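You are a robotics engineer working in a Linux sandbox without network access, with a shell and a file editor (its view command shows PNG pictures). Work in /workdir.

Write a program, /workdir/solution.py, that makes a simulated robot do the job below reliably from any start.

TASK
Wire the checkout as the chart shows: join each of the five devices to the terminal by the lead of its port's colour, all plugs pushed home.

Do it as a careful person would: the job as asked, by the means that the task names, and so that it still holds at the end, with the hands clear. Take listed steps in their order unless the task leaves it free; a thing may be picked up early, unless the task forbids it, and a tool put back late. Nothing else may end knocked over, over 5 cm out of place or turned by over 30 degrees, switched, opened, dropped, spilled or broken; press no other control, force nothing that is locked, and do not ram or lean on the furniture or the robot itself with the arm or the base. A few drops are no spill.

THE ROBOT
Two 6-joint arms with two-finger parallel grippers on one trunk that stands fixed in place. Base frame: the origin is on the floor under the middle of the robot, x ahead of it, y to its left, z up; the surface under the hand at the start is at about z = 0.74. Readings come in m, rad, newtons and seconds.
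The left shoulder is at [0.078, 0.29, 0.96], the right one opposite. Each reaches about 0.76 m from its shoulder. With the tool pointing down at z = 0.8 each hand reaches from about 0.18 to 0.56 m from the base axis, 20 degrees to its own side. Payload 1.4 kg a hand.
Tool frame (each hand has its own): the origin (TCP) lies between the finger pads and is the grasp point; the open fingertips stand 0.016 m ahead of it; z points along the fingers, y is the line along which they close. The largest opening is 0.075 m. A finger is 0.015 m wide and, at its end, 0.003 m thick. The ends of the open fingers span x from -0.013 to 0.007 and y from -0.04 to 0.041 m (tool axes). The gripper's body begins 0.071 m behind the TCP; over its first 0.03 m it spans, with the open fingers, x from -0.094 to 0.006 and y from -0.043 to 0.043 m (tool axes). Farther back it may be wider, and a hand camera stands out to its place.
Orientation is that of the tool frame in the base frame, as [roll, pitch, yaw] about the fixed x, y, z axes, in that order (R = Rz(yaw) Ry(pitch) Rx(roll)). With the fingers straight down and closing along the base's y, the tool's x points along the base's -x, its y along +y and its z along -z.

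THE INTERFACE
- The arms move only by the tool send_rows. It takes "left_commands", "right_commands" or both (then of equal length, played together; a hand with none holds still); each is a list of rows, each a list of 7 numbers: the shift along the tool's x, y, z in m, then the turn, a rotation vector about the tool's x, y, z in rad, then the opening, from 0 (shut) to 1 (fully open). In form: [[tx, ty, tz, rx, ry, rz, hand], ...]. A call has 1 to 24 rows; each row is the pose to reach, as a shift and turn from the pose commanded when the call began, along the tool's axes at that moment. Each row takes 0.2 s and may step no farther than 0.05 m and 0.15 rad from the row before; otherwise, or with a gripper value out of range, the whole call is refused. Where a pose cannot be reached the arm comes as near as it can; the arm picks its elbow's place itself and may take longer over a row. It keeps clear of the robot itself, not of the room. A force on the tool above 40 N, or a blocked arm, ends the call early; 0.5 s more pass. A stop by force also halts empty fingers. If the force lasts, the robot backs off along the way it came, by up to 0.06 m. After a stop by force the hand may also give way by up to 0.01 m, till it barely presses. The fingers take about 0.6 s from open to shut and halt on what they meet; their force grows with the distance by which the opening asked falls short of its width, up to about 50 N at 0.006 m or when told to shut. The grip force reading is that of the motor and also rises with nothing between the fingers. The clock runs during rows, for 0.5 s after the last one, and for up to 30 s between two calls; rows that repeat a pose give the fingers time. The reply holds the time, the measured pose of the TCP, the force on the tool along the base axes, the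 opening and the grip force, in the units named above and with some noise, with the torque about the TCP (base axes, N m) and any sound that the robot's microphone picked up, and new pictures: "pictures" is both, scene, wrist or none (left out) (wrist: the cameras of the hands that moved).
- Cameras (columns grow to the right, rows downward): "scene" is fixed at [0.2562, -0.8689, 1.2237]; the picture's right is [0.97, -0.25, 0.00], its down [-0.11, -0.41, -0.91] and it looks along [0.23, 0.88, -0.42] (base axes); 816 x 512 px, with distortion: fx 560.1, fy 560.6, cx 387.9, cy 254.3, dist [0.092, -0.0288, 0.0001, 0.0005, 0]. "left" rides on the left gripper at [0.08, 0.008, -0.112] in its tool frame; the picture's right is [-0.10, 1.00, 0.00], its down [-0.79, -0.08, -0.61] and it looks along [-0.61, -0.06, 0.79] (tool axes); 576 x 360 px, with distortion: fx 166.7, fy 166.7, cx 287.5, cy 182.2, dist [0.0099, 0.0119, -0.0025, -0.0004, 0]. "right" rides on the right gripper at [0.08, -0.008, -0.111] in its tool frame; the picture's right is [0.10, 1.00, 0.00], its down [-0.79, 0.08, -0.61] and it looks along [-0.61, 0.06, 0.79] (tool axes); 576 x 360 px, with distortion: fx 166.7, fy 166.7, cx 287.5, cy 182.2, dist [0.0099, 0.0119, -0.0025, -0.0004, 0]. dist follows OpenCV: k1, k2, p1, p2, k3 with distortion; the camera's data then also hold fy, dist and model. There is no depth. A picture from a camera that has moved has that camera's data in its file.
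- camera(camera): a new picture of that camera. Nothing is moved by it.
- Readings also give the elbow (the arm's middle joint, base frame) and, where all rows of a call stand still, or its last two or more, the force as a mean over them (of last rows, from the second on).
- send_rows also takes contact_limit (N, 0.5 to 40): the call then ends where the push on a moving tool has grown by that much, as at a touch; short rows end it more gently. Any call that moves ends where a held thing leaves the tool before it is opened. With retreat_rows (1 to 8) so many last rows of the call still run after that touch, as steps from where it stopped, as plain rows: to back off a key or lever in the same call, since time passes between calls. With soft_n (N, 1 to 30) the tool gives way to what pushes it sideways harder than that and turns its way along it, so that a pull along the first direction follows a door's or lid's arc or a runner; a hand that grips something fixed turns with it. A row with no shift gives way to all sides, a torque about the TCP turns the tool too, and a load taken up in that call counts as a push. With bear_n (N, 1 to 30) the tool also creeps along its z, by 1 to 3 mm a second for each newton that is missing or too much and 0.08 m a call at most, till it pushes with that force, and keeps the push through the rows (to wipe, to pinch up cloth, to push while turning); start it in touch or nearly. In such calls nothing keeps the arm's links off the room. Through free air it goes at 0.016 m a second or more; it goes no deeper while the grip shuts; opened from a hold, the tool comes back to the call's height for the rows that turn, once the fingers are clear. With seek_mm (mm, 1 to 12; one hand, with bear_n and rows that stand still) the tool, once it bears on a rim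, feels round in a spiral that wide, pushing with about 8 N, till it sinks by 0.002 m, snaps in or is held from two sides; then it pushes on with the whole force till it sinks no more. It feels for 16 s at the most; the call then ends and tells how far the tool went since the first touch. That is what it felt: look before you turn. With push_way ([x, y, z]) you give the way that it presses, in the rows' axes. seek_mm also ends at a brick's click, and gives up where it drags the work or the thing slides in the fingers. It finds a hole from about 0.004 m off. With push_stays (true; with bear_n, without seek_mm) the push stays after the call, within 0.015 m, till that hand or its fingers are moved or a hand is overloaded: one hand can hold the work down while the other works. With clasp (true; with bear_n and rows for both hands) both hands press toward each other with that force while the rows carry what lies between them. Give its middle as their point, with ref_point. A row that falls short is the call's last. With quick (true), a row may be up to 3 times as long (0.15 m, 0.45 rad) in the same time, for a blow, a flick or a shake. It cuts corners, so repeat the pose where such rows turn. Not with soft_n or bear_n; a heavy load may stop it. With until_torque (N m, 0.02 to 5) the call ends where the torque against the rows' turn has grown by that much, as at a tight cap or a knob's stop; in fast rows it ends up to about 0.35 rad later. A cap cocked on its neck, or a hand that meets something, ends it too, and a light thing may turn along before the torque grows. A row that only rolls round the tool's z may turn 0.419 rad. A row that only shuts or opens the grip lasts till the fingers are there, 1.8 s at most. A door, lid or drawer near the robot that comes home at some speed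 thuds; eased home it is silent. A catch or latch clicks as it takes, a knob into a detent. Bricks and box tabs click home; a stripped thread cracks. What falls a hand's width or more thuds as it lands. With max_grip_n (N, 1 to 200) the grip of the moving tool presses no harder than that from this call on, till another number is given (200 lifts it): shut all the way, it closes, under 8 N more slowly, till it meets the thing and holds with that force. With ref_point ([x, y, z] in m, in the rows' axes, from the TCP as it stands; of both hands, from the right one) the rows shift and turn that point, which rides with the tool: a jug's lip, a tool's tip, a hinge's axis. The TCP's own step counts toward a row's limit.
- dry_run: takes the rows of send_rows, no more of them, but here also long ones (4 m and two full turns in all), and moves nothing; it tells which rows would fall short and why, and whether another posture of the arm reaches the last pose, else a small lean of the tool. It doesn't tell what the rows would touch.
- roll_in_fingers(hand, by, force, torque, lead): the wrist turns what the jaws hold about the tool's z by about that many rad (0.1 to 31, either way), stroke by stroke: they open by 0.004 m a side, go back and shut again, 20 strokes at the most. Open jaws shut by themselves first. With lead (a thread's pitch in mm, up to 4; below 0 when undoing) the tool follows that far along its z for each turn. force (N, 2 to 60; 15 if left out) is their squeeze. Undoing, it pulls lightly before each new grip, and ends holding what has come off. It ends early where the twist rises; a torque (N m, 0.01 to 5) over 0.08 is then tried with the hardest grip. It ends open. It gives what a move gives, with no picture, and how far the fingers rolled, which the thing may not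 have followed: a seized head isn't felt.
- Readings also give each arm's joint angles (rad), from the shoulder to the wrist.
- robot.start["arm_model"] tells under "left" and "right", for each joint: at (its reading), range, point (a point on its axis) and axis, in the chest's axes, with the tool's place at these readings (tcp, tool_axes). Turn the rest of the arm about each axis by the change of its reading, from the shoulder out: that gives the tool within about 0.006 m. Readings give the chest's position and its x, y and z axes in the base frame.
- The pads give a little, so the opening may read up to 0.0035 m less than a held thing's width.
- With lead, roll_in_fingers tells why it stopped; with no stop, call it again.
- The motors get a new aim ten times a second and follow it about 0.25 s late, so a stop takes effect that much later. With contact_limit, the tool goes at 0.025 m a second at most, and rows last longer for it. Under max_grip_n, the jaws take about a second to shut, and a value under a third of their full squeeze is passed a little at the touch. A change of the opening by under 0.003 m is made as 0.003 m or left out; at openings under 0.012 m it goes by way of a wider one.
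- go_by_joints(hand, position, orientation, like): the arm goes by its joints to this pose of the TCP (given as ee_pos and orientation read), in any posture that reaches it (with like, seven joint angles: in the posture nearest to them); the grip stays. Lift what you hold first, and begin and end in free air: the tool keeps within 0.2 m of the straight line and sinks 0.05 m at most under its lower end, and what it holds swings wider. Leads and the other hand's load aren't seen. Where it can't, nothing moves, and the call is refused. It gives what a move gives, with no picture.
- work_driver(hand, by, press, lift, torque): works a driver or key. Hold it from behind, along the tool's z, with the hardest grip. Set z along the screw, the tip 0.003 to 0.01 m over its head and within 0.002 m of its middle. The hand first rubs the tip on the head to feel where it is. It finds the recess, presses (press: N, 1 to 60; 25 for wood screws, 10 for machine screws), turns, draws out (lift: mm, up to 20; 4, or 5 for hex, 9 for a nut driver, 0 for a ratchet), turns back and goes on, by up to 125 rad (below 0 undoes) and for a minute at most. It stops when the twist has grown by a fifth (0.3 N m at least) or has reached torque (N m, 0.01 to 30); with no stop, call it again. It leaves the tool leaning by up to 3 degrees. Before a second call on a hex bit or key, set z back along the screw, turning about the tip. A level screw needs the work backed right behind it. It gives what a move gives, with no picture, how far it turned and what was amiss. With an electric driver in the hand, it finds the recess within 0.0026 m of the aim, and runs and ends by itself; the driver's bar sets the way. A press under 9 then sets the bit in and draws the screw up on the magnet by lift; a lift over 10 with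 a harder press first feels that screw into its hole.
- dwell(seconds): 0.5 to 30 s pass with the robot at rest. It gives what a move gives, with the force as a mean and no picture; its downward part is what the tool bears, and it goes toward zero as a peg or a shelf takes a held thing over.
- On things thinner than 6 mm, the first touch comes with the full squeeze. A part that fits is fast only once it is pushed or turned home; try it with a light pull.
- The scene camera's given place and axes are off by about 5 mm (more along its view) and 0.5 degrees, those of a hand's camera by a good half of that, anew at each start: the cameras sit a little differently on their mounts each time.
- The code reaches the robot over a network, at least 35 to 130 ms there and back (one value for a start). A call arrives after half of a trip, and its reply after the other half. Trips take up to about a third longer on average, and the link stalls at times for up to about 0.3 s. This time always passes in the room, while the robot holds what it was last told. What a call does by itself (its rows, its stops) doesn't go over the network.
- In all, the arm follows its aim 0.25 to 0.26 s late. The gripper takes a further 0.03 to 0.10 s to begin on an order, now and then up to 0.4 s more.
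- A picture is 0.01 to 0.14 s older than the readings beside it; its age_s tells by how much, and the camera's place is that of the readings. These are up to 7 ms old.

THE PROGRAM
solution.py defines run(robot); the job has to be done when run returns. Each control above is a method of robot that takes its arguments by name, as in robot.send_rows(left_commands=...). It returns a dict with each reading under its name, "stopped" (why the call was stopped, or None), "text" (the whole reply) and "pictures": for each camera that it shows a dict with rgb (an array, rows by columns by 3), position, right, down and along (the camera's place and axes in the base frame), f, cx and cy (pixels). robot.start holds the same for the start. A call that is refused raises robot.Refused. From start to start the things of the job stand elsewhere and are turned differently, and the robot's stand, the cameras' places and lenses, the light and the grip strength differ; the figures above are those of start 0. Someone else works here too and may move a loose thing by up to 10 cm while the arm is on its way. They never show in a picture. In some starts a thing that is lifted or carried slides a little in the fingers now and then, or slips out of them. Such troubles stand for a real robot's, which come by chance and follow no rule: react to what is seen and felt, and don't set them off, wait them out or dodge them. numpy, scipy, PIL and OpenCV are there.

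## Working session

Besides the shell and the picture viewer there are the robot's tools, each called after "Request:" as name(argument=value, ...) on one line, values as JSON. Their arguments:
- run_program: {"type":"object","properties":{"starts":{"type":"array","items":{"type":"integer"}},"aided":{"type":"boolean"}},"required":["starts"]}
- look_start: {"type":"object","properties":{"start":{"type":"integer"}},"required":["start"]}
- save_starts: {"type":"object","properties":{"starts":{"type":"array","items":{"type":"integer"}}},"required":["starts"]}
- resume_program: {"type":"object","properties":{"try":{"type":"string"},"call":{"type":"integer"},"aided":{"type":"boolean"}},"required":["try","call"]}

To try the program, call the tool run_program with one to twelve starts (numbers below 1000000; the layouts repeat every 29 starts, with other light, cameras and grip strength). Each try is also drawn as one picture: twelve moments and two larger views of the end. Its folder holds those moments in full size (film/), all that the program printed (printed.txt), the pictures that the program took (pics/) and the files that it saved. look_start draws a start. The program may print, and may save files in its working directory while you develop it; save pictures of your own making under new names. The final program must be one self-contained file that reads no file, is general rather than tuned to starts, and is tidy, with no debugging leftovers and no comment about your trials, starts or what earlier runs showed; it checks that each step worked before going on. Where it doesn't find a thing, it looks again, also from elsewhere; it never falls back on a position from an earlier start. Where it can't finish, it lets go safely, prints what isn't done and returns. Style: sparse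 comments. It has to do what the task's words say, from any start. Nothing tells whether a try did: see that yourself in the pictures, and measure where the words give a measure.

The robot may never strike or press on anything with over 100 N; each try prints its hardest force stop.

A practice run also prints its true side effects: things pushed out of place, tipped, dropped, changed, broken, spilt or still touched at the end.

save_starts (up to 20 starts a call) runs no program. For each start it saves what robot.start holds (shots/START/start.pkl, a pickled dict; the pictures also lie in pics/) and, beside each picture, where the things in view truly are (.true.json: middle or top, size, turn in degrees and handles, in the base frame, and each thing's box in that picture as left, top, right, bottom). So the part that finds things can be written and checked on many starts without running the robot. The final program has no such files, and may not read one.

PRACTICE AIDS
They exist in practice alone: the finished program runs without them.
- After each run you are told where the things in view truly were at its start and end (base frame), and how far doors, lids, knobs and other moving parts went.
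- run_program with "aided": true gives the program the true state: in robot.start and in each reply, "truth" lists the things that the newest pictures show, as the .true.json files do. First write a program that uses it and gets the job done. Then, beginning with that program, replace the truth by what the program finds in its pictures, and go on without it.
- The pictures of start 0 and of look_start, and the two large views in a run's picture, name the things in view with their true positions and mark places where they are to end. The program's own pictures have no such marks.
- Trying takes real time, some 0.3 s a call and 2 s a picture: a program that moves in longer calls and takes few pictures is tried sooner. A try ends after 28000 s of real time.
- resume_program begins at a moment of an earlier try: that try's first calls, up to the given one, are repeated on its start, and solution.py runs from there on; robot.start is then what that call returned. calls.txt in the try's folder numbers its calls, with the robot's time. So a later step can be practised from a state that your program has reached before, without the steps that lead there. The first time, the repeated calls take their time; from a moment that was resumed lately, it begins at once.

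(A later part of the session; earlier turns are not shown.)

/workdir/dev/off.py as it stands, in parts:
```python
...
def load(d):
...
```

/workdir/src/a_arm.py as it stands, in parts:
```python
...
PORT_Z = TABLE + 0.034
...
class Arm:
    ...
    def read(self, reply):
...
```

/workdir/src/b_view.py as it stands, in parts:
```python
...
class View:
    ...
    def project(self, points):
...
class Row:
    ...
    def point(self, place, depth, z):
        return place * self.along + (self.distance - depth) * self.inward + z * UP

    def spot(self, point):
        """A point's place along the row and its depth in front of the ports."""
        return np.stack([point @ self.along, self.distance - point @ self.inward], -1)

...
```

```bash
cd /workdir; cut -c1-210 runs/018_start0/printed.txt | head -210
```

```text
5 look left 12 [ 0.1  0.   0.1  0.2 -0.1 -0.3]
7 look left 11 [-0.  -0.3 -0.1 -0.   0.1  0.8]
10 look left 13 [-0.2 -0.2 -0.4 -0.4 -0.1  0.9]
13 look right 13 [ 0.   0.  -0.   0.   0.3 -0.2]
15 look right 11 [ 0.2 -0.  -0.1 -0.3 -1.1 -0.4]
18 look right 12 [-0.  -0.   0.2  0.3 -0.5  0.2]
20 look right 8 [-0.1  0.1  0.3  0.3 -1.   1.2]
22 look right 13 [-0.   0.   0.7  0.5 -3.2  1.4]
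24 look right 13 [ 0.1 -0.1 -0.3  0.   1.4 -0.2]
26 look right 16 [-0.1 -0.2 -0.3 -0.3  0.8 -0.6]
30 look left 7 [ 0.2 -0.4  0.1  0.3 -3.   0.1]
33 look left 7 [-0.  -0.1 -0.3 -0.3 -1.3  0.8]
33 plugs r:(35 38 -1) b:(79 101 15),(184 128 15) g:(203 47 -1) y: w:
35 look left 8 [-0.  -0.2 -0.6 -0.6  0.6 -0. ]
35 plugs r:(-73 40 -1),(35 38 -3) b:(184 128 14),(79 101 14) g:(311 46 1),(203 47 4) y: w:(-133 84 -11)
38 look right 7 [ 0.1 -0.5 -0.5  0.3  0.8 -0. ]
38 plugs r:(-74 39 -2),(36 37 3) b:(186 128 16),(80 101 17) g:(204 48 -1),(312 47 1) y:(-318 56 20) w:(-239 105 -13),(-133 83 -11)
40 look right 10 [ 0.2  0.1  0.  -0.2 -1.5  0.2]
40 plugs r:(35 37 2),(-73 39 2) b:(80 101 13),(185 128 16) g:(203 47 -1),(312 47 1) y:(-419 19 21),(-317 55 20) w:(-239 105 -11),(-132 83 -12)
42 look right 2 [ 0.2  0.2  0.5  0.5  0.6 -0.8]
42 plugs r:(-74 39 2),(34 38 2) b:(80 101 13),(185 128 16) g:(203 47 -2),(312 46 1) y:(-420 18 19),(-318 56 20) w:(-132 83 -12)
42 ==== shift green [203.   47.4] -2 left 0.6 0 -> (array([259.3, 144. ]), 0) t 63.4
46 look left 15 [ 0.   0.   0.2  0.  -0.1  0.3]
48 look left 10 [-0.  -0.3 -0.7 -0.7  0.9 -0.4]
48 low [0.476  0.1953 0.7478] -0.9 0.92
53 look left 10 [ 0.2 -0.1 -0.2 -0.2  0.1  0.3]
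53 shut [-0.2 -0.1 -0.5] 0.0171 lift 0.0
53 hold moved [ 0.1 -1.9 -0.1] [ 0.1  0.6 -0.2] tip [ 0.1 -1.9 -0.4] score 0.74 from tcp [ 9.4 -1.9 -9.7] pitch -0.6
63 look left 10 [-0.2 -0.  -0.2 -0.3  0.9  1. ]
63 plugs r:(-73 39 -1),(35 38 -2) b:(184 128 14),(79 101 14) g:(321 86 -60),(257 145 -14) y:(-419 17 19),(-317 56 20) w:(-131 83 -12)
63 ==== shift red [35.1 37.6] -2 left 0.6 0 -> (array([ 19.3, 144. ]), 0) t 88.4
66 look left 18 [ 0.3  0.7 -0.2 -0.7  1.6 -1.5]
68 look left 10 [-0.4  0.6 -0.  -0.3  2.1 -0.8]
68 low [0.482  0.0284 0.7478] -0.9 0.9
72 look left 10 [-0.6  0.8 -0.3 -0.8  1.1 -0.7]
72 shut [-0.3 -0.4  0. ] 0.0173 lift 0.0
72 hold moved [ 0.3 -1.7 -0. ] [0.1 0.6 0. ] tip [ 0.3 -1.7 -0.3] score 0.81 from tcp [  9.7  -1.8 -10.1] pitch -0.6
82 look left 9 [ 0.  -0.   0.1  0.4  1.1  0.7]
82 plugs r:(-57 99 39),(18 147 -4) b:(79 101 13),(184 128 16) g:(321 85 -58),(258 145 -10) y:(-421 18 19),(-318 56 20) w:(-132 83 -12)
82 ==== wire blue [184.2 127.7] 16 left 0.6 0 -> 245.1 t 111.3
85 look left 10 [ 0.2  0.3  0.5  0.5 -1.2 -0.3]
87 look left 10 [ 0.4 -0.1  0.3  0.2 -2.2 -1.6]
87 low [0.3944 0.179  0.7478] 13.5 0.92
91 look left 10 [ 0.3  0.1  0.3  0.2 -1.5 -0.8]
91 shut [1.1 0.2 0.3] 0.0171 lift 0.0
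91 hold moved [ 0.1 -1.1  0.2] [ 0.2 -0.1  0.1] tip [ 0.1 -1.1  0.2] score 0.76 from tcp [  8.   -1.2 -10.3] pitch 0.1
94 look left 12 [ 0.3 -0.3 -0.4 -0.4 -0.7  0.6]
94 check moved [-0.  -0.1 -0.3] [-0.   1.4  0.1] tip [-0.  -0.1 -1. ] score 0.74 from tcp [  8.5  -1.4 -10.4] pitch -0.3
96   step [-23.5   1.   -0.4] [-0.1 -0.1 -0.2]
97   step [-21.3   0.7  -3.7] [-0.   0.4 -0.2]
98   step [-10.9  -0.6   1.4] [-0.1 -0.6 -0.1]
99   step [-7.9 -1.1  0. ] [-0.1 -0.1 -0.1]
100 look left 10 [ 0.1 -0.1  0.1 -0.  -0.9 -0. ]
100   step [-7.7 -1.1 -0.4] [-0.  -0.  -0.2]
101   step [-6.6 -0.   0.2] [ 0.  -0.  -0.1]
102   step [-4.6 -0.1 -0.2] [ 0.1  0.2 -0. ]
103   step [-3.3 -0.3 -0.6] [ 0.1  0.3 -0. ]
104   step [-3.5  0.6 -0.7] [0.1 0.3 0. ]
105   step [-2.8  0.4 -0.8] [ 0.   0.3 -0. ]
106   step [-3.   0.5 -0.8] [0.1 0.2 0. ]
107   step [-3.   0.6 -0.8] [0.1 0.2 0. ]
108   step [-2.9  0.5 -0.8] [0.1 0.2 0. ]
109   lean [-0.8  0.1  0.1] [-0.  -0.1 -0. ] F 0.0 4.0
110   lean [-0.7  0.4  0.2] [ 0.  -0.2  0. ] F 0.0 2.4
111   lean [3.3 0.  2.5] [-0.  -0.6  0.1] F 1.5 6.9
112   lean [ 3.5 -0.1  2.5] [-0.1 -0.7  0.1] F 3.0 7.5
113   lean [4.4 0.  1.9] [-0.  -0.4  0.1] F 4.5 11.5
114   lean [ 7.2  0.1 -1.2] [ 0.1 -0.4  0.3] F 6.0 11.2
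115 look left 9 [ 0.6  0.2  1.  -0.1 -1.4 -0.8]
115   step [ 7.  -0.2 -1.4] [ 0.1 -0.4  0.2]
116   lean [ 8.5 -0.3 -0.6] [ 0.  -0.7  0.2] F 9 15.7
117   lean [11.6 -0.3  0.3] [ 0.  -1.1  0.2] F 12 15.1
118   lean [13.2  0.3  1.7] [ 0.  -0.9  0.2] F 15 17.6
119   STOPPED stopped in row 1 (left hand): the arm was blocked; the commanded pose 
119   lean [10.7 -0.3 -1.6] [-0.   0.1 -0.1] F 21 0.2
120 look left 8 [ 0.4 -0.   0.2  0.1 -1.1 -0.5]
120   step [10.8  0.1 -1.4] [0.  0.1 0. ]
124 look left 12 [ 0.5 -0.  -0.  -0.  -0.5  0.7]
124 check moved [-0.1 -0.2 -0.3] [ 0.1 -0.2  0.1] tip [-0.1 -0.1 -0.2] score 0.68 from tcp [  8.4  -1.9 -10.8] pitch 1.5
126   step [-30.9  -0.7  -6.2] [0.2 0.9 0.2]
127   step [-15.6  -3.1   1.7] [-0.2 -0.7 -0.2]
128   step [-9.8 -1.1  0.1] [-0.1 -0.6 -0. ]
129   step [-8.  -0.3 -1.7] [0.  0.  0.1]
130 look left 10 [ 0.  -0.1 -0.1 -0.2 -0.6  0.7]
130   step [-7.9 -0.1 -1.6] [0.  0.  0.2]
131   step [-6.4 -0.2 -1.9] [0.  0.1 0.2]
132   step [-6.1  1.1 -2.1] [ 0.1  0.1 -0.1]
133   step [-4.8  0.8 -1.1] [ 0.  -0.1 -0.1]
134   step [-2.7  0.6 -1.4] [ 0.1 -0.2 -0.1]
135   step [-2.5  0.6 -1.2] [ 0.1 -0.2 -0.1]
136   step [-1.2  0.5  0.2] [ 0.1 -0.1 -0. ]
137   step [-2.   0.7 -1.4] [ 0.1  0.1 -0. ]
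138   step [-1.9  0.6 -1.4] [0.1 0.1 0. ]
139   lean [-2.3  0.6 -1.9] [0.  0.2 0.1] F 0.0 3.8
140   lean [ 0.3  0.2 -1.3] [-0.   0.   0.1] F 0.0 4.0
141   lean [ 0.9  0.3 -2.2] [0.  0.1 0.1] F 0.0 6.6
142   lean [ 3.6 -0.2 -0.3] [-0.  -0.3  0.1] F 0.0 5.2
143   lean [ 4.8 -0.5 -0.2] [-0.1 -0.3  0.1] F 1.5 6.3
144   lean [ 5.3 -0.8  0. ] [-0.1 -0.3 -0.1] F 3.0 9.6
145   lean [ 6.4 -0.5 -0.9] [-0.  -0.3  0. ] F 4.5 7.4
146   lean [ 8.1 -0.4 -0.4] [ 0.  -0.3  0.1] F 6.0 3.4
147 look left 9 [ 0.6  1.   2.3  1.3 -0.3  0.4]
147   step [ 6.4 -0.4 -1.9] [0.1 0.  0. ]
148   STOPPED stopped in row 1 (left hand): the arm was blocked; the commanded pose 
148   lean [ 4.5 -0.3 -3.5] [0.1 0.5 0. ] F 9 0.2
149 look left 9 [-0.  -0.  -0.  -0.1 -0.4  0.8]
149   step [ 6.  -0.4 -2.1] [ 0.   0.2 -0. ]
153 look left 12 [-0.  -0.1  0.   0.  -1.1  0.6]
153 check moved [ 0.   0.1 -0.1] [-0. -0.  0.] tip [ 0.   0.1 -0.1] score 0.81 from tcp [  8.5  -1.9 -10.9] pitch 0.9
155   step [-31.2   0.8  -1.8] [0.2 0.9 0.2]
156   step [-15.5  -1.8   3.4] [-0.1 -0.5  0.1]
157   step [-12.8  -2.6   1.2] [-0.  -0.3 -0.3]
158   step [-6.3 -0.9  1.8] [ 0.1 -0.2  0. ]
159 look left 10 [-0.1 -0.3 -0.3 -0.3 -1.5 -0.7]
159   step [-6.  -0.8  2.1] [ 0.1 -0.2 -0. ]
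160   step [-6.   0.4  0.8] [ 0.2 -0.   0. ]
161   step [-3.2  0.9  1.9] [-0.   0.   0.2]
162   step [-3.1  0.8  2. ] [-0.  -0.   0.1]
163   step [-3.1  0.8  2. ] [-0.  -0.   0.1]
164   step [-1.9  0.6  0.8] [-0.   0.   0.1]
165   step [-1.7  0.5  0.9] [-0.   0.   0.1]
166   step [-1.4  0.6  1. ] [-0.  0.  0.]
167   step [-1.5  0.6  1.1] [0.  0.1 0.1]
168   lean [-0.5  0.8  2. ] [0.1 0.2 0.1] F 0.0 0.1
169   lean [-0.7  0.6  0.3] [0.1 0.3 0.1] F 0.0 4.9
170   lean [2.6 0.3 2.7] [-0.  -0.4  0.1] F 1.5 1.2
171   lean [3. 0. 3.] [-0.1 -0.4  0.1] F 3.0 3.9
172   lean [ 3.6 -0.   3.3] [-0.1 -0.5  0.1] F 4.5 11.0
173   lean [4.4 0.1 3.9] [-0.  -0.6  0.1] F 6.0 12.3
174 look left 10 [-0.3 -0.2  1.4  1.1 -2.7 -0.7]
174   step [3.3 0.  2.9] [-0.1 -0.4  0.1]
175   lean [4.4 0.  3.8] [-0.  -0.3  0.1] F 9 12.5
176   lean [ 4.5 -0.1  3.9] [-0.  -0.4  0.1] F 12 16.0
177   lean [ 5.2 -0.1  4.4] [-0.  -0.5  0.1] F 15 20.8
178   STOPPED stopped in row 1 (left hand): the arm was blocked; the commanded pose 
178   lean [-7.1  1.4 -2.6] [0.3 2.4 0. ] F 25 2.2
179 look left 10 [ 0.3 -0.6 -0.7 -0.6 -2.9 -0.8]
179   step [ 3.  -0.3  3.7] [-0.  0. -0.]
183 look left 12 [0.2 0.1 0.2 0.2 0.3 0.2]
183 check moved [ 0.  -0.1 -0. ] [ 0.  -0.2 -0. ] tip [ 0.  -0.2  0.1] score 0.64 from tcp [  8.7  -2.  -10.8] pitch 2.5
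185   step [-23.    0.6   0.2] [ 0.2 -0.8  0.2]
186   step [-17.2  -2.7   2.3] [-0.5 -0.5 -0.4]
187   step [-12.6   0.5   0.3] [-0.2  0.1 -0.1]
188   step [-8.6  0.3  0.7] [-0.3  0.3 -0.1]
189 look left 10 [ 0.1 -0.1 -0.2 -0.2 -0.4  0.6]
189   step [-7.9  0.3  0.9] [-0.3  0.2 -0.1]
190   step [-6.8  0.7 -0.6] [-0.2  0.3  0. ]
191   step [-6.7  0.5 -0.6] [-0.2  0.3 -0.1]
192   step [-4.8  1.2  0.8] [-0. -0. -0.]
193   step [-3.6  1.1 -0. ] [ 0.  0. -0.]
194   step [-2.5  1.2  0.9] [-0.  -0.1 -0.1]
195   step [-2.6  1.2  0.4] [-0.  -0.1 -0.1]
196   lean [-1.3  1.  -0. ] [-0.  -0.1 -0.1] F 0.0 3.7
197   lean [1.7 0.5 0.9] [-0.1 -0.3 -0.1] F 0.0 7.5
198   lean [3.2 1.1 2.1] [-0.  -0.5  0.1] F 1.5 7.9
199   lean [3.6 1.3 2.4] [-0.1 -0.5  0.1] F 3.0 6.7
200   lean [5.4 1.  0.9] [-0.1 -0.3  0.1] F 4.5 9.5
201   lean [ 6.3  1.  -1.1] [-0.1 -0.2  0. ] F 6.0 8.8
202 look left 9 [ 0.9  0.3  1.1  0.4 -3.2 -0.2]
202   step [ 5.4  0.1 -1.8] [-0.2 -0.  -0.2]
203   lean [ 6.2  0.5 -1.1] [-0.2 -0.2 -0.1] F 9 8.7
204   STOPPED stopped in row 1 (left hand): the arm was blocked; the commanded pose 
204   lean [-0.9 -0.2 -5.5] [-0.3  1.5 -0.4] F 12 -0.0
205 look left 10 [-0.2 -0.2 -0.2 -0.3 -1.5  0.4]
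205   step [ 2.4  0.  -3.7] [-0.4  0.7 -0.3]
209 look left 12 [ 0.1 -0.2 -0.1 -0.  -1.3 -0.2]
209 check moved [ 0.1 -0.   0.1] [0.1 0.7 0. ] tip [ 0.  -0.  -0.3] score 0.77 from tcp [  8.9  -2.1 -10.6] pitch 1.0
211   step [-30.3  -1.   -3.9] [0.1 0.8 0.1]
212   step [-13.   -3.8   4.5] [-0.2 -0.9  0. ]
213   step [-12.6  -3.5  -0.2] [-0.1 -0.4  0.2]
214   step [-7.2 -2.6  0.8] [-0.1 -0.4 -0. ]
215 look left 10 [ 0.  -0.   0.  -0.   0.2 -0.2]
215   step [-7.2 -2.1  0.8] [-0.  -0.4  0. ]
216   step [-5.6 -0.2 -0.8] [-0.   0.3  0.2]
217   step [-5.5 -0.3 -0.8] [0.  0.3 0.1]
218   step [-4.8 -0.3 -0.9] [0.  0.3 0.1]
219   step [-2.7 -1.1  0.7] [-0.  -0.  -0.2]
220   step [-2.7 -0.7 -0.2] [ 0.   0.1 -0. ]
221   step [-1.2 -1.   0.4] [-0.  -0.1 -0.1]
222   lean [ 0.7 -1.1  0.3] [-0.  -0.2 -0. ] F 0.0 4.1
223   lean [ 2.1 -1.3  0.4] [-0.  -0.2 -0. ] F 0.0 4.9
224   lean [ 3.8 -1.4  1.1] [ 0.  -0.4 -0. ] F 1.5 5.5
225   lean [ 4.2 -1.3  1.2] [ 0.  -0.3  0.1] F 3.0 2.3
226   lean [ 5.6 -0.8  0. ] [ 0.2 -0.2  0.1] F 4.5 8.6
227   lean [ 6.1 -0.9  0.5] [ 0.2 -0.2  0.1] F 6.0 7.2
228 look left 9 [-0.2  0.8  1.7  1.   0.  -0.8]
228   step [ 5.  -0.7 -0.7] [ 0.2 -0.   0.1]
229   lean [ 6.  -1.  -0.1] [ 0.2 -0.2  0.1] F 9 13.7
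230   STOPPED stopped in row 1 (left hand): the arm was blocked; the commanded pose 
230   lean [-4.8  0.5 -7.2] [0.5 2.4 0. ] F 12 0.5
231 look left 10 [-0.2 -0.  -0.1 -0.2 -0.4  0.6]
231   step [ 1.5 -0.3 -3.2] [0.3 0.9 0.1]
235 look left 12 [ 0.  -0.3 -0.4 -0.3 -0.9 -0.4]
235 check moved [-0.2  0.  -0.9] [ 0.1 -5.8  0. ] tip [-0.3  0.   2. ] score 0.76 from tcp [  7.6  -2.1 -12.3] pitch 7.0
237   step [-23.   -2.6   0.2] [ 0.1 -0.4 -0.4]
238   step [-18.1  -3.8  -2. ] [-0.4  0.  -0.2]
239   step [-12.5  -2.4  -2.3] [-0.3  0.   0. ]
240   step [-8.3 -0.3 -3. ] [-0.3  0.1  0.3]
241 look left 10 [-0.2 -0.4 -0.6 -0.6 -2.1  0.8]
241   step [-8.1 -0.4 -2.9] [-0.4  0.1  0.5]
242   step [-6.2  0.4 -3. ] [-0.3  0.1  0.2]
243   step [-5.3  0.3 -2.2] [-0.2  0.1  0.1]
244   step [-4.   0.5 -2.5] [-0.1  0.2  0.2]
245   step [-2.   0.3 -3.1] [ 0.1  0.1 -0.2]
246   lean [-0.3  0.2 -2. ] [ 0.   0.  -0.1] F 0.0 4.3
247   lean [ 1.2 -0.1 -3.2] [ 0.1  0.1 -0.2] F 0.0 4.8
248   lean [ 4.2  0.1 -1.1] [ 0.  -0.5  0. ] F 1.5 1.5
249   lean [ 5.6 -0.1 -0.2] [ 0.  -0.7  0. ] F 3.0 6.8
250   lean [ 7.3 -0.3  0.2] [-0.  -0.8 -0.1] F 4.5 10.4
251   lean [ 8.9 -0.3  0.2] [ 0.  -0.8  0. ] F 6.0 11.4
```

```bash
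cd /workdir; cat dev/h1.py dev/w1.py dev/v1.py dev/h2.py; ls shots | head -40; cat shots/0/pics/*scene.true.json | head -80
```

```text
exec(open('dev/off.py').read())
run=sys.argv[1]; row=load(run); L={r['call']:r for r in row.log[1:]}
print('row',row.yaw,row.distance,np.sort(row.places))
ev=[]
for l in open(run+'/printed.txt'):
    w=l.split()
    if len(w)>2 and w[0].isdigit(): ev.append((int(w[0]),w[1],w,l))
def truth(n,colour,near):
    T=[dict(t,centre=row.point(t['centre'][1]-0.0018,0.524-t['centre'][0],t['centre'][2]),yaw=t['yaw']+np.degrees(row.yaw)) for t in L[n].get('truth',[]) if t['name']==colour+' plug']
    if not T: return None
    t=min(T,key=lambda t:np.linalg.norm(t['centre']-near)); yaw=np.radians(t['yaw']+90); pitch=np.radians(t['tilt']-90)
    ax=turn(yaw*UP)@turn([0,-pitch,0])
    return Plug(colour,np.array(t['centre'])-ax[:,0]*(PIN[colour]-0.01)/2,ax)
def err(p,t): return '%s p%5.1f tip %s'%(np.round((p.middle-t.middle)@t.axes*1000,1),np.degrees(p.axes[2,0]-t.axes[2,0]),np.round((p.tip-t.tip)@t.axes*1000,1))
np.set_printoptions(formatter={'float':lambda x:'%5.1f'%x})
holds=None
for i,(n,tag,w,l) in enumerate(ev):
    if tag=='====': colour=w[3]; kind=w[2]; holds=None
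    if tag=='low' and kind=='wire':
        low=row.by[n]; hov=row.views[row.views.index(low)-1]
        mid=np.array([float(x) for x in l[l.index('[')+1:l.index(']')].split()])
        c=[p for p in find_plugs(hov,row,colour) if np.linalg.norm(p.middle-mid)<0.02]
        if not c: continue
        p0=c[0]; p1=fit_plug([low],p0,LYING*[0.2,0.5,1,1,1,0.3]); t=truth(n,colour,mid)
        print('==',n,colour,low.arm.name,'yaw %.0f'%np.degrees(p1.yaw),'hover',err(p0,t)[:20],'low',err(p1,t)[:20])
    if tag=='hold' and kind=='wire' and c:
        v=row.by[n]; across=v.tool[:,1]; m=p1.middle+across*((v.tcp-p1.middle)@across)
        a=Plug(colour,m,turn(np.arctan2(-across[0],across[1])*UP)); b=fit_plug([v],a,GRIPPED); cc=fit_plug([v],a,GRIPPED*[4,1,0.01,0.01,0.01,1]); t=truth(n,colour,m)
        holds=[Hold(v,x) for x in (a,b,cc)]; k=0
        print('  hold',n,' | '.join(err(x,t) for x in (a,b,cc)))
    if tag=='step' and n in row.by and holds and k<1:
        v=row.by[n]; k+=1
        ps=[Plug(colour,v.eye+v.R@h.middle,v.R@h.axes) for h in holds]; t=truth(n,colour,ps[0].middle)
        if t: print('  step',n,' | '.join(err(x,t) for x in ps))
exec(open('dev/off.py').read())
D=pickle.load(open(sys.argv[1]+'/log.pkl','rb')); L=D['log']; rb=Rb(L[0]); A={k:Arm(rb,k) for k in('left','right')}
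lo,hi=int(sys.argv[2]),int(sys.argv[3])
txt={}
for l in open(sys.argv[1]+'/printed.txt'):
    w=l.split()
    if len(w)>1 and w[0].isdigit() and w[1] in('step','lean','check','hold'): txt[int(w[0])]=l.strip()[:80]
C={k:a.chain(a.q)[:2] for k,a in A.items()}; t0=0
for r in L[1:]:
    if 'args' not in r: continue
    k='left' if 'left_commands' in r['args'] else 'right'; a=A[k]; x=np.array(r['args'][k+'_commands'][-1]); p,R=C[k]; n=r['call']
    C[k]=p+R@x[:3],R@turn(x[3:6]); P0,B0=a.chain(a.q)[:2]; q0=a.q
    if n<lo-1 and not r['stopped']: t0=r['t']; continue
    a.read(r); P,B=a.chain(a.q)[:2]
    if lo<=n<=hi and n in txt:
        s=txt[n]
        if 'lean' in s:
            qc=a.solve(*C[k],a.q)[0]; q=q0 if r['stopped'] else a.q
            if r['stopped']: P1,B1=P0,B0
            else: P1,B1=P,B
            J=a.jacobian(q,P1); W=np.linalg.solve(J.T,STIFFNESS*(qc-q))
            if float(s.split('F')[1].split()[0])>=float(sys.argv[4]): print(s,'| lag %.3f %.3f step %.3f %.3f'%(np.linalg.norm(C[k][0]-P1),np.linalg.norm(turn_between(B1,C[k][1])),np.linalg.norm(x[:3]),np.linalg.norm(x[3:6])),W[:3].round(1),W[3:].round(2),'dt %.1f'%(r['t']-t0),'STOP' if r['stopped'] else '','SNAP' if 'snap' in r['text'] else '')
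        elif r.get('pictures'):
            T=[t for t in r.get('truth',[]) if 'plug' in t['name']]
            t=min(T,key=lambda t:np.linalg.norm(t['centre']-P)) if T else {}
            print(s,'| TRUE',t.get('centre'),t.get('yaw'),t.get('tilt'),t.get('foot_top_z'))
    if r['stopped']: C[k]=P,B
    t0=r['t']
    if n>hi: break
exec(open('dev/off.py').read())
row=load(sys.argv[1]); ims=[]
for p in row.ports: p.filled=False
for c in map(int,sys.argv[2:]):
    v=row.by[c]; im,f=top(v,row); t=time.time()
    for col in COLOURS:
        for p in find_plugs(v,row,col):
            cv2.arrowedLine(im,f(p.middle),f(p.tip),(255,0,255),1); cv2.putText(im,'%.2f'%p.score,f(p.middle-0.02*row.along),0,0.4,(255,255,255))
    print(time.time()-t); cv2.putText(im,str(c),(5,15),0,0.5,(0,255,255)); ims.append(im)
if len(ims)%2: ims.append(ims[0]*0)
cv2.imwrite('tmp/a.png',np.vstack([np.hstack(ims[i:i+2]) for i in range(0,len(ims),2)]))
exec(open('dev/off.py').read())
run=sys.argv[1]; row=load(run); ims=[]
for n in map(int,sys.argv[2:]):
    v=row.by[n]; c=v.project(v.tcp+0.016*v.tool[:,2]).astype(int)
    im=v.rgb[c[1]-42:c[1]+28,c[0]-35:c[0]+35]
    im=cv2.resize(np.clip(im[...,::-1]*1.3,0,255).astype(np.uint8),None,fx=4,fy=4,interpolation=cv2.INTER_CUBIC)
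    cv2.putText(im,str(n),(3,14),0,0.5,(255,255,255)); ims.append(im)
while len(ims)%6: ims.append(ims[0]*0)
cv2.imwrite('tmp/a.png',np.vstack([np.hstack(ims[i:i+6]) for i in range(0,len(ims),6)]))
0
1
10
11
12
13
14
15
16
17
18
19
2
20
21
22
23
24
25
26
27
28
3
4
5
6
7
8
9
{"time_s": 0.0, "things": [{"name": "blue lead", "centre": [0.376, 0.122, 0.743], "corners": [[0.358, 0.066, 0.744], [0.4, 0.072, 0.748], [0.373, 0.177, 0.748], [0.333, 0.162, 0.744]], "top_z": 0.748, "box": [297, 249, 350, 277]}, {"name": "blue plug", "centre": [0.398, 0.183, 0.748], "size": [0.018, 0.016, 0.054], "yaw": -76.0, "tilt": 90, "foot_top_z": [0.74, 0.756], "box": [317, 241, 342, 253]}, {"name": "blue plug", "centre": [0.425, 0.079, 0.748], "size": [0.018, 0.016, 0.054], "yaw": -75.0, "tilt": 90, "foot_top_z": [0.74, 0.756], "box": [339, 261, 365, 274]}, {"name": "red lead", "centre": [0.451, -0.019, 0.743], "corners": [[0.419, -0.068, 0.744], [0.461, -0.073, 0.748], [0.463, 0.035, 0.748], [0.42, 0.031, 0.744]], "top_z": 0.748, "box": [352, 274, 406, 308]}, {"name": "red plug", "centre": [0.487, 0.035, 0.748], "size": [0.018, 0.016, 0.05], "yaw": -91.0, "tilt": 90, "foot_top_z": [0.74, 0.756], "box": [375, 267, 402, 279]}, {"name": "red plug", "centre": [0.486, -0.073, 0.748], "size": [0.018, 0.016, 0.05], "yaw": -91.0, "tilt": 90, "foot_top_z": [0.74, 0.756], "box": [389, 295, 418, 308]}, {"name": "green lead", "centre": [0.443, 0.257, 0.743], "corners": [[0.412, 0.208, 0.744], [0.453, 0.202, 0.748], [0.454, 0.31, 0.748], [0.412, 0.306, 0.744]], "top_z": 0.748, "box": [324, 221, 370, 244]}, {"name": "green plug", "centre": [0.478, 0.31, 0.748], "size": [0.018, 0.016, 0.05], "yaw": -90.0, "tilt": 90, "foot_top_z": [0.74, 0.756], "box": [344, 216, 366, 226]}, {"name": "green plug", "centre":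 [0.477, 0.202, 0.748], "size": [0.018, 0.016, 0.05], "yaw": -90.0, "tilt": 90, "foot_top_z": [0.74, 0.756], "box": [353, 234, 377, 245]}, {"name": "yellow lead", "centre": [0.455, -0.379, 0.743], "corners": [[0.442, -0.436, 0.744], [0.483, -0.427, 0.748], [0.495, -0.349, 0.742], [0.409, -0.344, 0.744]], "top_z": 0.748, "box": [403, 398, 487, 470]}, {"name": "yellow plug", "centre": [0.469, -0.317, 0.748], "size": [0.018, 0.016, 0.05], "yaw": -70.0, "tilt": 90, "foot_top_z": [0.74, 0.756], "box": [425, 381, 459, 404]}, {"name": "yellow plug", "centre": [0.506, -0.418, 0.748], "size": [0.018, 0.016, 0.05], "yaw": -70.0, "tilt": 90, "foot_top_z": [0.74, 0.756], "box": [483, 429, 520, 456]}, {"name": "white lead", "centre": [0.396, -0.177, 0.743], "corners": [[0.395, -0.233, 0.748], [0.45, -0.176, 0.742], [0.375, -0.123, 0.744], [0.356, -0.219, 0.744]], "top_z": 0.748, "box": [339, 321, 404, 367]}, {"name": "white plug", "centre": [0.443, -0.132, 0.748], "size": [0.018, 0.016, 0.055], "yaw": -102.0, "tilt": 90, "foot_top_z": [0.74, 0.756], "box": [371, 316, 406, 329]}, {"name": "white plug", "centre": [0.421, -0.238, 0.748], "size": [0.018, 0.016, 0.055], "yaw": -102.0, "tilt": 90, "foot_top_z": [0.74, 0.756], "box": [373, 355, 411, 371]}]}
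```

```bash
cd /workdir; grep -nE "seat|heard|TROUBLE|====" runs/018_start0/printed.txt | cut -c1-170 | grep -v "not where" | head -70; tail -5 runs/018_start0/printed.txt | cut -c1-200
```

```text
22:42 ==== shift green [203.   47.4] -2 left 0.6 0 -> (array([259.3, 144. ]), 0) t 63.4
31:63 ==== shift red [35.1 37.6] -2 left 0.6 0 -> (array([ 19.3, 144. ]), 0) t 88.4
40:82 ==== wire blue [184.2 127.7] 16 left 0.6 0 -> 245.1 t 111.3
222:262 ==== wire blue [121.4  85.6] -38 left 0.6 0 -> 36.5 t 269.9
445:499 TROUBLE the blue plug did not go in
448:502 ==== wire blue [86.7 79.7] -41 left 0.6 0 -> 36.2 t 479.1
509:570 TROUBLE the left arm was stopped: stopped in row 2 (left hand): the force on the tool passed its limit at 40 N (the readings are from after the stop); the command
524:584 TROUBLE the blue plug is out of reach
525:584 ==== shift red [-56.4  99.2] 37 right 0.6 0 -> (array([-28.7, 128. ]), 0) t 568.4
534:605 ==== shift yellow [-318.3   55.6] 20 right 0.6 0 -> (array([-364.7,  112. ]), 0) t 596.8
543:625 ==== wire white [-238.3  104.6] -13 right 0.6 0 -> -306.9 t 621.0
762:855 TROUBLE the white plug did not go in
763:855 TROUBLE the blue plug cannot be moved
764:855 TROUBLE the blue plug cannot be moved
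765:855 TROUBLE the blue plug cannot be moved
766:855 ==== wire yellow [-363.2  118.8] 11 right 0.6 0 -> -0.9 t 818.8
771:860 ==== wire yellow [-361.4  121.6] 10 right 0.6 0 -> -0.9 t 825.0
838:930    ['heard: snap']
844:936 ==== shift white [-180.8   83.5] 11 right 0.6 0 -> (array([-188.7,  160. ]), 0) t 898.8
853:955 ==== shift yellow [-118.2  133.4] -71 left 0.6 0 -> (array([-124.7,  128. ]), 0) t 922.1
862:978 ==== wire yellow [-123.5  112.7] -63 right 0.6 0 -> -224.8 t 958.3
926:1046    ['heard: snap']
930:1050 ==== wire white [-186.2  162.4] 6 right 0.6 0 -> -72.2 t 1028.6
985:1109    ['heard: snap']
991:1115 ==== wire white [-201.1   96.5] -46 right 0.6 0 -> -306.2 t 1090.5
1000:1128    ['heard: pop']
1001:1129    ['heard: pop']
1221:1352 TROUBLE the white plug did not go in
1232:1365 ==== wire white [-234.9   87.2] -13 right 0.6 0 -> -306.7 t 1319.5
1471:1606    ['heard: snap']
1475:1610 ==== shift red [-29.3 130.3] 1 right 0.6 0 -> (array([-28.7, 176. ]), 0) t 1529.6
1486:1633 ==== wire green [256.5 145. ] -14 left 0.72 0 -> -146.5 t 1559.9
1680:1844 TROUBLE the green plug did not go in
1691:1855 ==== wire green [ -4.8 187.2] 64 right 0.6 0 -> -146.3 t 1772.7
1887:2066 TROUBLE the green plug did not go in
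1906:2091 ==== shift red [-72.5 152.9] -12 right 0.6 0 -> (array([  3.3, 176. ]), 0) t 2010.0
1927:2122 ==== wire green [-129.5  103.6] 3 right 0.6 0 -> -147.1 t 2052.2
1950:2148 TROUBLE no blue plug was found
1971:2170 TROUBLE no blue plug was found
1987:2188 TROUBLE the left arm was stopped: stopped in row 5 (left hand): the arm was blocked; the commanded pose is now the measured one
1998:2199 TROUBLE the green plug cannot be moved
2009:2209 ==== wire green [-129.9  104.7] 5 right 0.6 0 -> -37.9 t 2196.4
2012:2212 ==== wire red [  3.2 176.5] -3 left 0.6 0 -> 70.2 t 2200.6
2074:2278    ['heard: snap']
2080:2286 ==== wire red [181.1  71.1] 27 left 0.6 0 -> 141.2 t 2276.2
2113:2322    ['heard: snap']
2127:2338 ==== wire green [-129.2  103.9] 3 right 0.6 0 -> -37.6 t 2337.3
2148:2362 TROUBLE no blue plug was found
2164:2380 TROUBLE the left arm was stopped: stopped in row 5 (left hand): the arm was blocked; the commanded pose is now the measured one
2183:2399 TROUBLE no blue plug was found
2194:2409 ==== wire green [-129.6  103.1] 5 right 0.6 0 -> -146.8 t 2456.2
2217:2438 ==== wire green [-127.3  104.7] -3 right 0.6 0 -> -146.8 t 2504.1
2240:2468 ==== wire green [-127.3  105.4] -4 right 0.6 0 -> -37.6 t 2553.4
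2263:2495 TROUBLE no blue plug was found
2284:2521 TROUBLE no blue plug was found
2305:2543 TROUBLE no blue plug was found
2326:2568 ==== wire green [-127.1  104.8] -3 right 0.6 0 -> -37.6 t 2731.4
2349:2598 ==== wire green [-127.3  105.2] -2 right 0.6 0 -> -146.8 t 2780.4
2362:2613 ==== wire green [-129.6  104.1] 5 right 0.6 0 -> -146.8 t 2803.2
2366:2619 seat white -307.6 [-0.9  0.3 -0. ] 0.42
2367:2619 seat yellow -227.2 [3.5 0.9 0. ] 0.2
2369:2621 seat white -73.8 [ 1.5  1.6 -0.1] 0.57
2370:2621 seat yellow -1.6 [2.3 2.6 0.2] 0.33
2372:2624 seat red 70.5 [-0.6 -0.1  0. ] 0.4
2373:2624 seat red 141.4 [5.7 0.  0.1] 0.62
2375:2626 seat blue 243.0 [-1.7 -0.9  0. ] 0.72
2624 seat red 70.5 [-0.6 -0.1  0. ] 0.4
2624 seat red 141.4 [5.7 0.  0.1] 0.62
2626 look left 0 [0. 0. 0. 0. 0. 0.]
2626 seat blue 243.0 [-1.7 -0.9  0. ] 0.72
cpu 270.498157341 FILLED 7 {'red': 3, 'blue': 12, 'green': 12, 'yellow': 1, 'white': 2}
```

```bash
cd /workdir; cat > dev/s1.py <<'E'
exec(open('dev/off.py').read())
row=load(sys.argv[1]); ims=[]
for n in map(int,sys.argv[2:]):
    v=row.by[n]; im=np.clip(v.rgb[::-1,::-1,::-1]*1.3,0,255).astype(np.uint8).copy()
    c=np.array([575,359])-v.project(row.point(row.spot(v.eye)[0],0.02,PORT_Z)).astype(int)
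    im=im[max(c[1]-70,0):c[1]+70,c[0]-130:c[0]+130]; im=cv2.resize(im,(780,420),interpolation=cv2.INTER_CUBIC)
    cv2.putText(im,str(n)+' eye '+str((row.spot(v.eye)*1000).round())+' %.3f'%v.eye[2]+' marks %d'%len(v.marks),(3,14),0,0.5,(0,255,255)); ims.append(im)
if len(ims)%2: ims.append(ims[0]*0)
cv2.imwrite('tmp/a.png',np.vstack([np.hstack(ims[i:i+2]) for i in range(0,len(ims),2)]))
E
python3 dev/s1.py runs/018_start0 2619 2621 2624 2626
```

```text
(no output)
```

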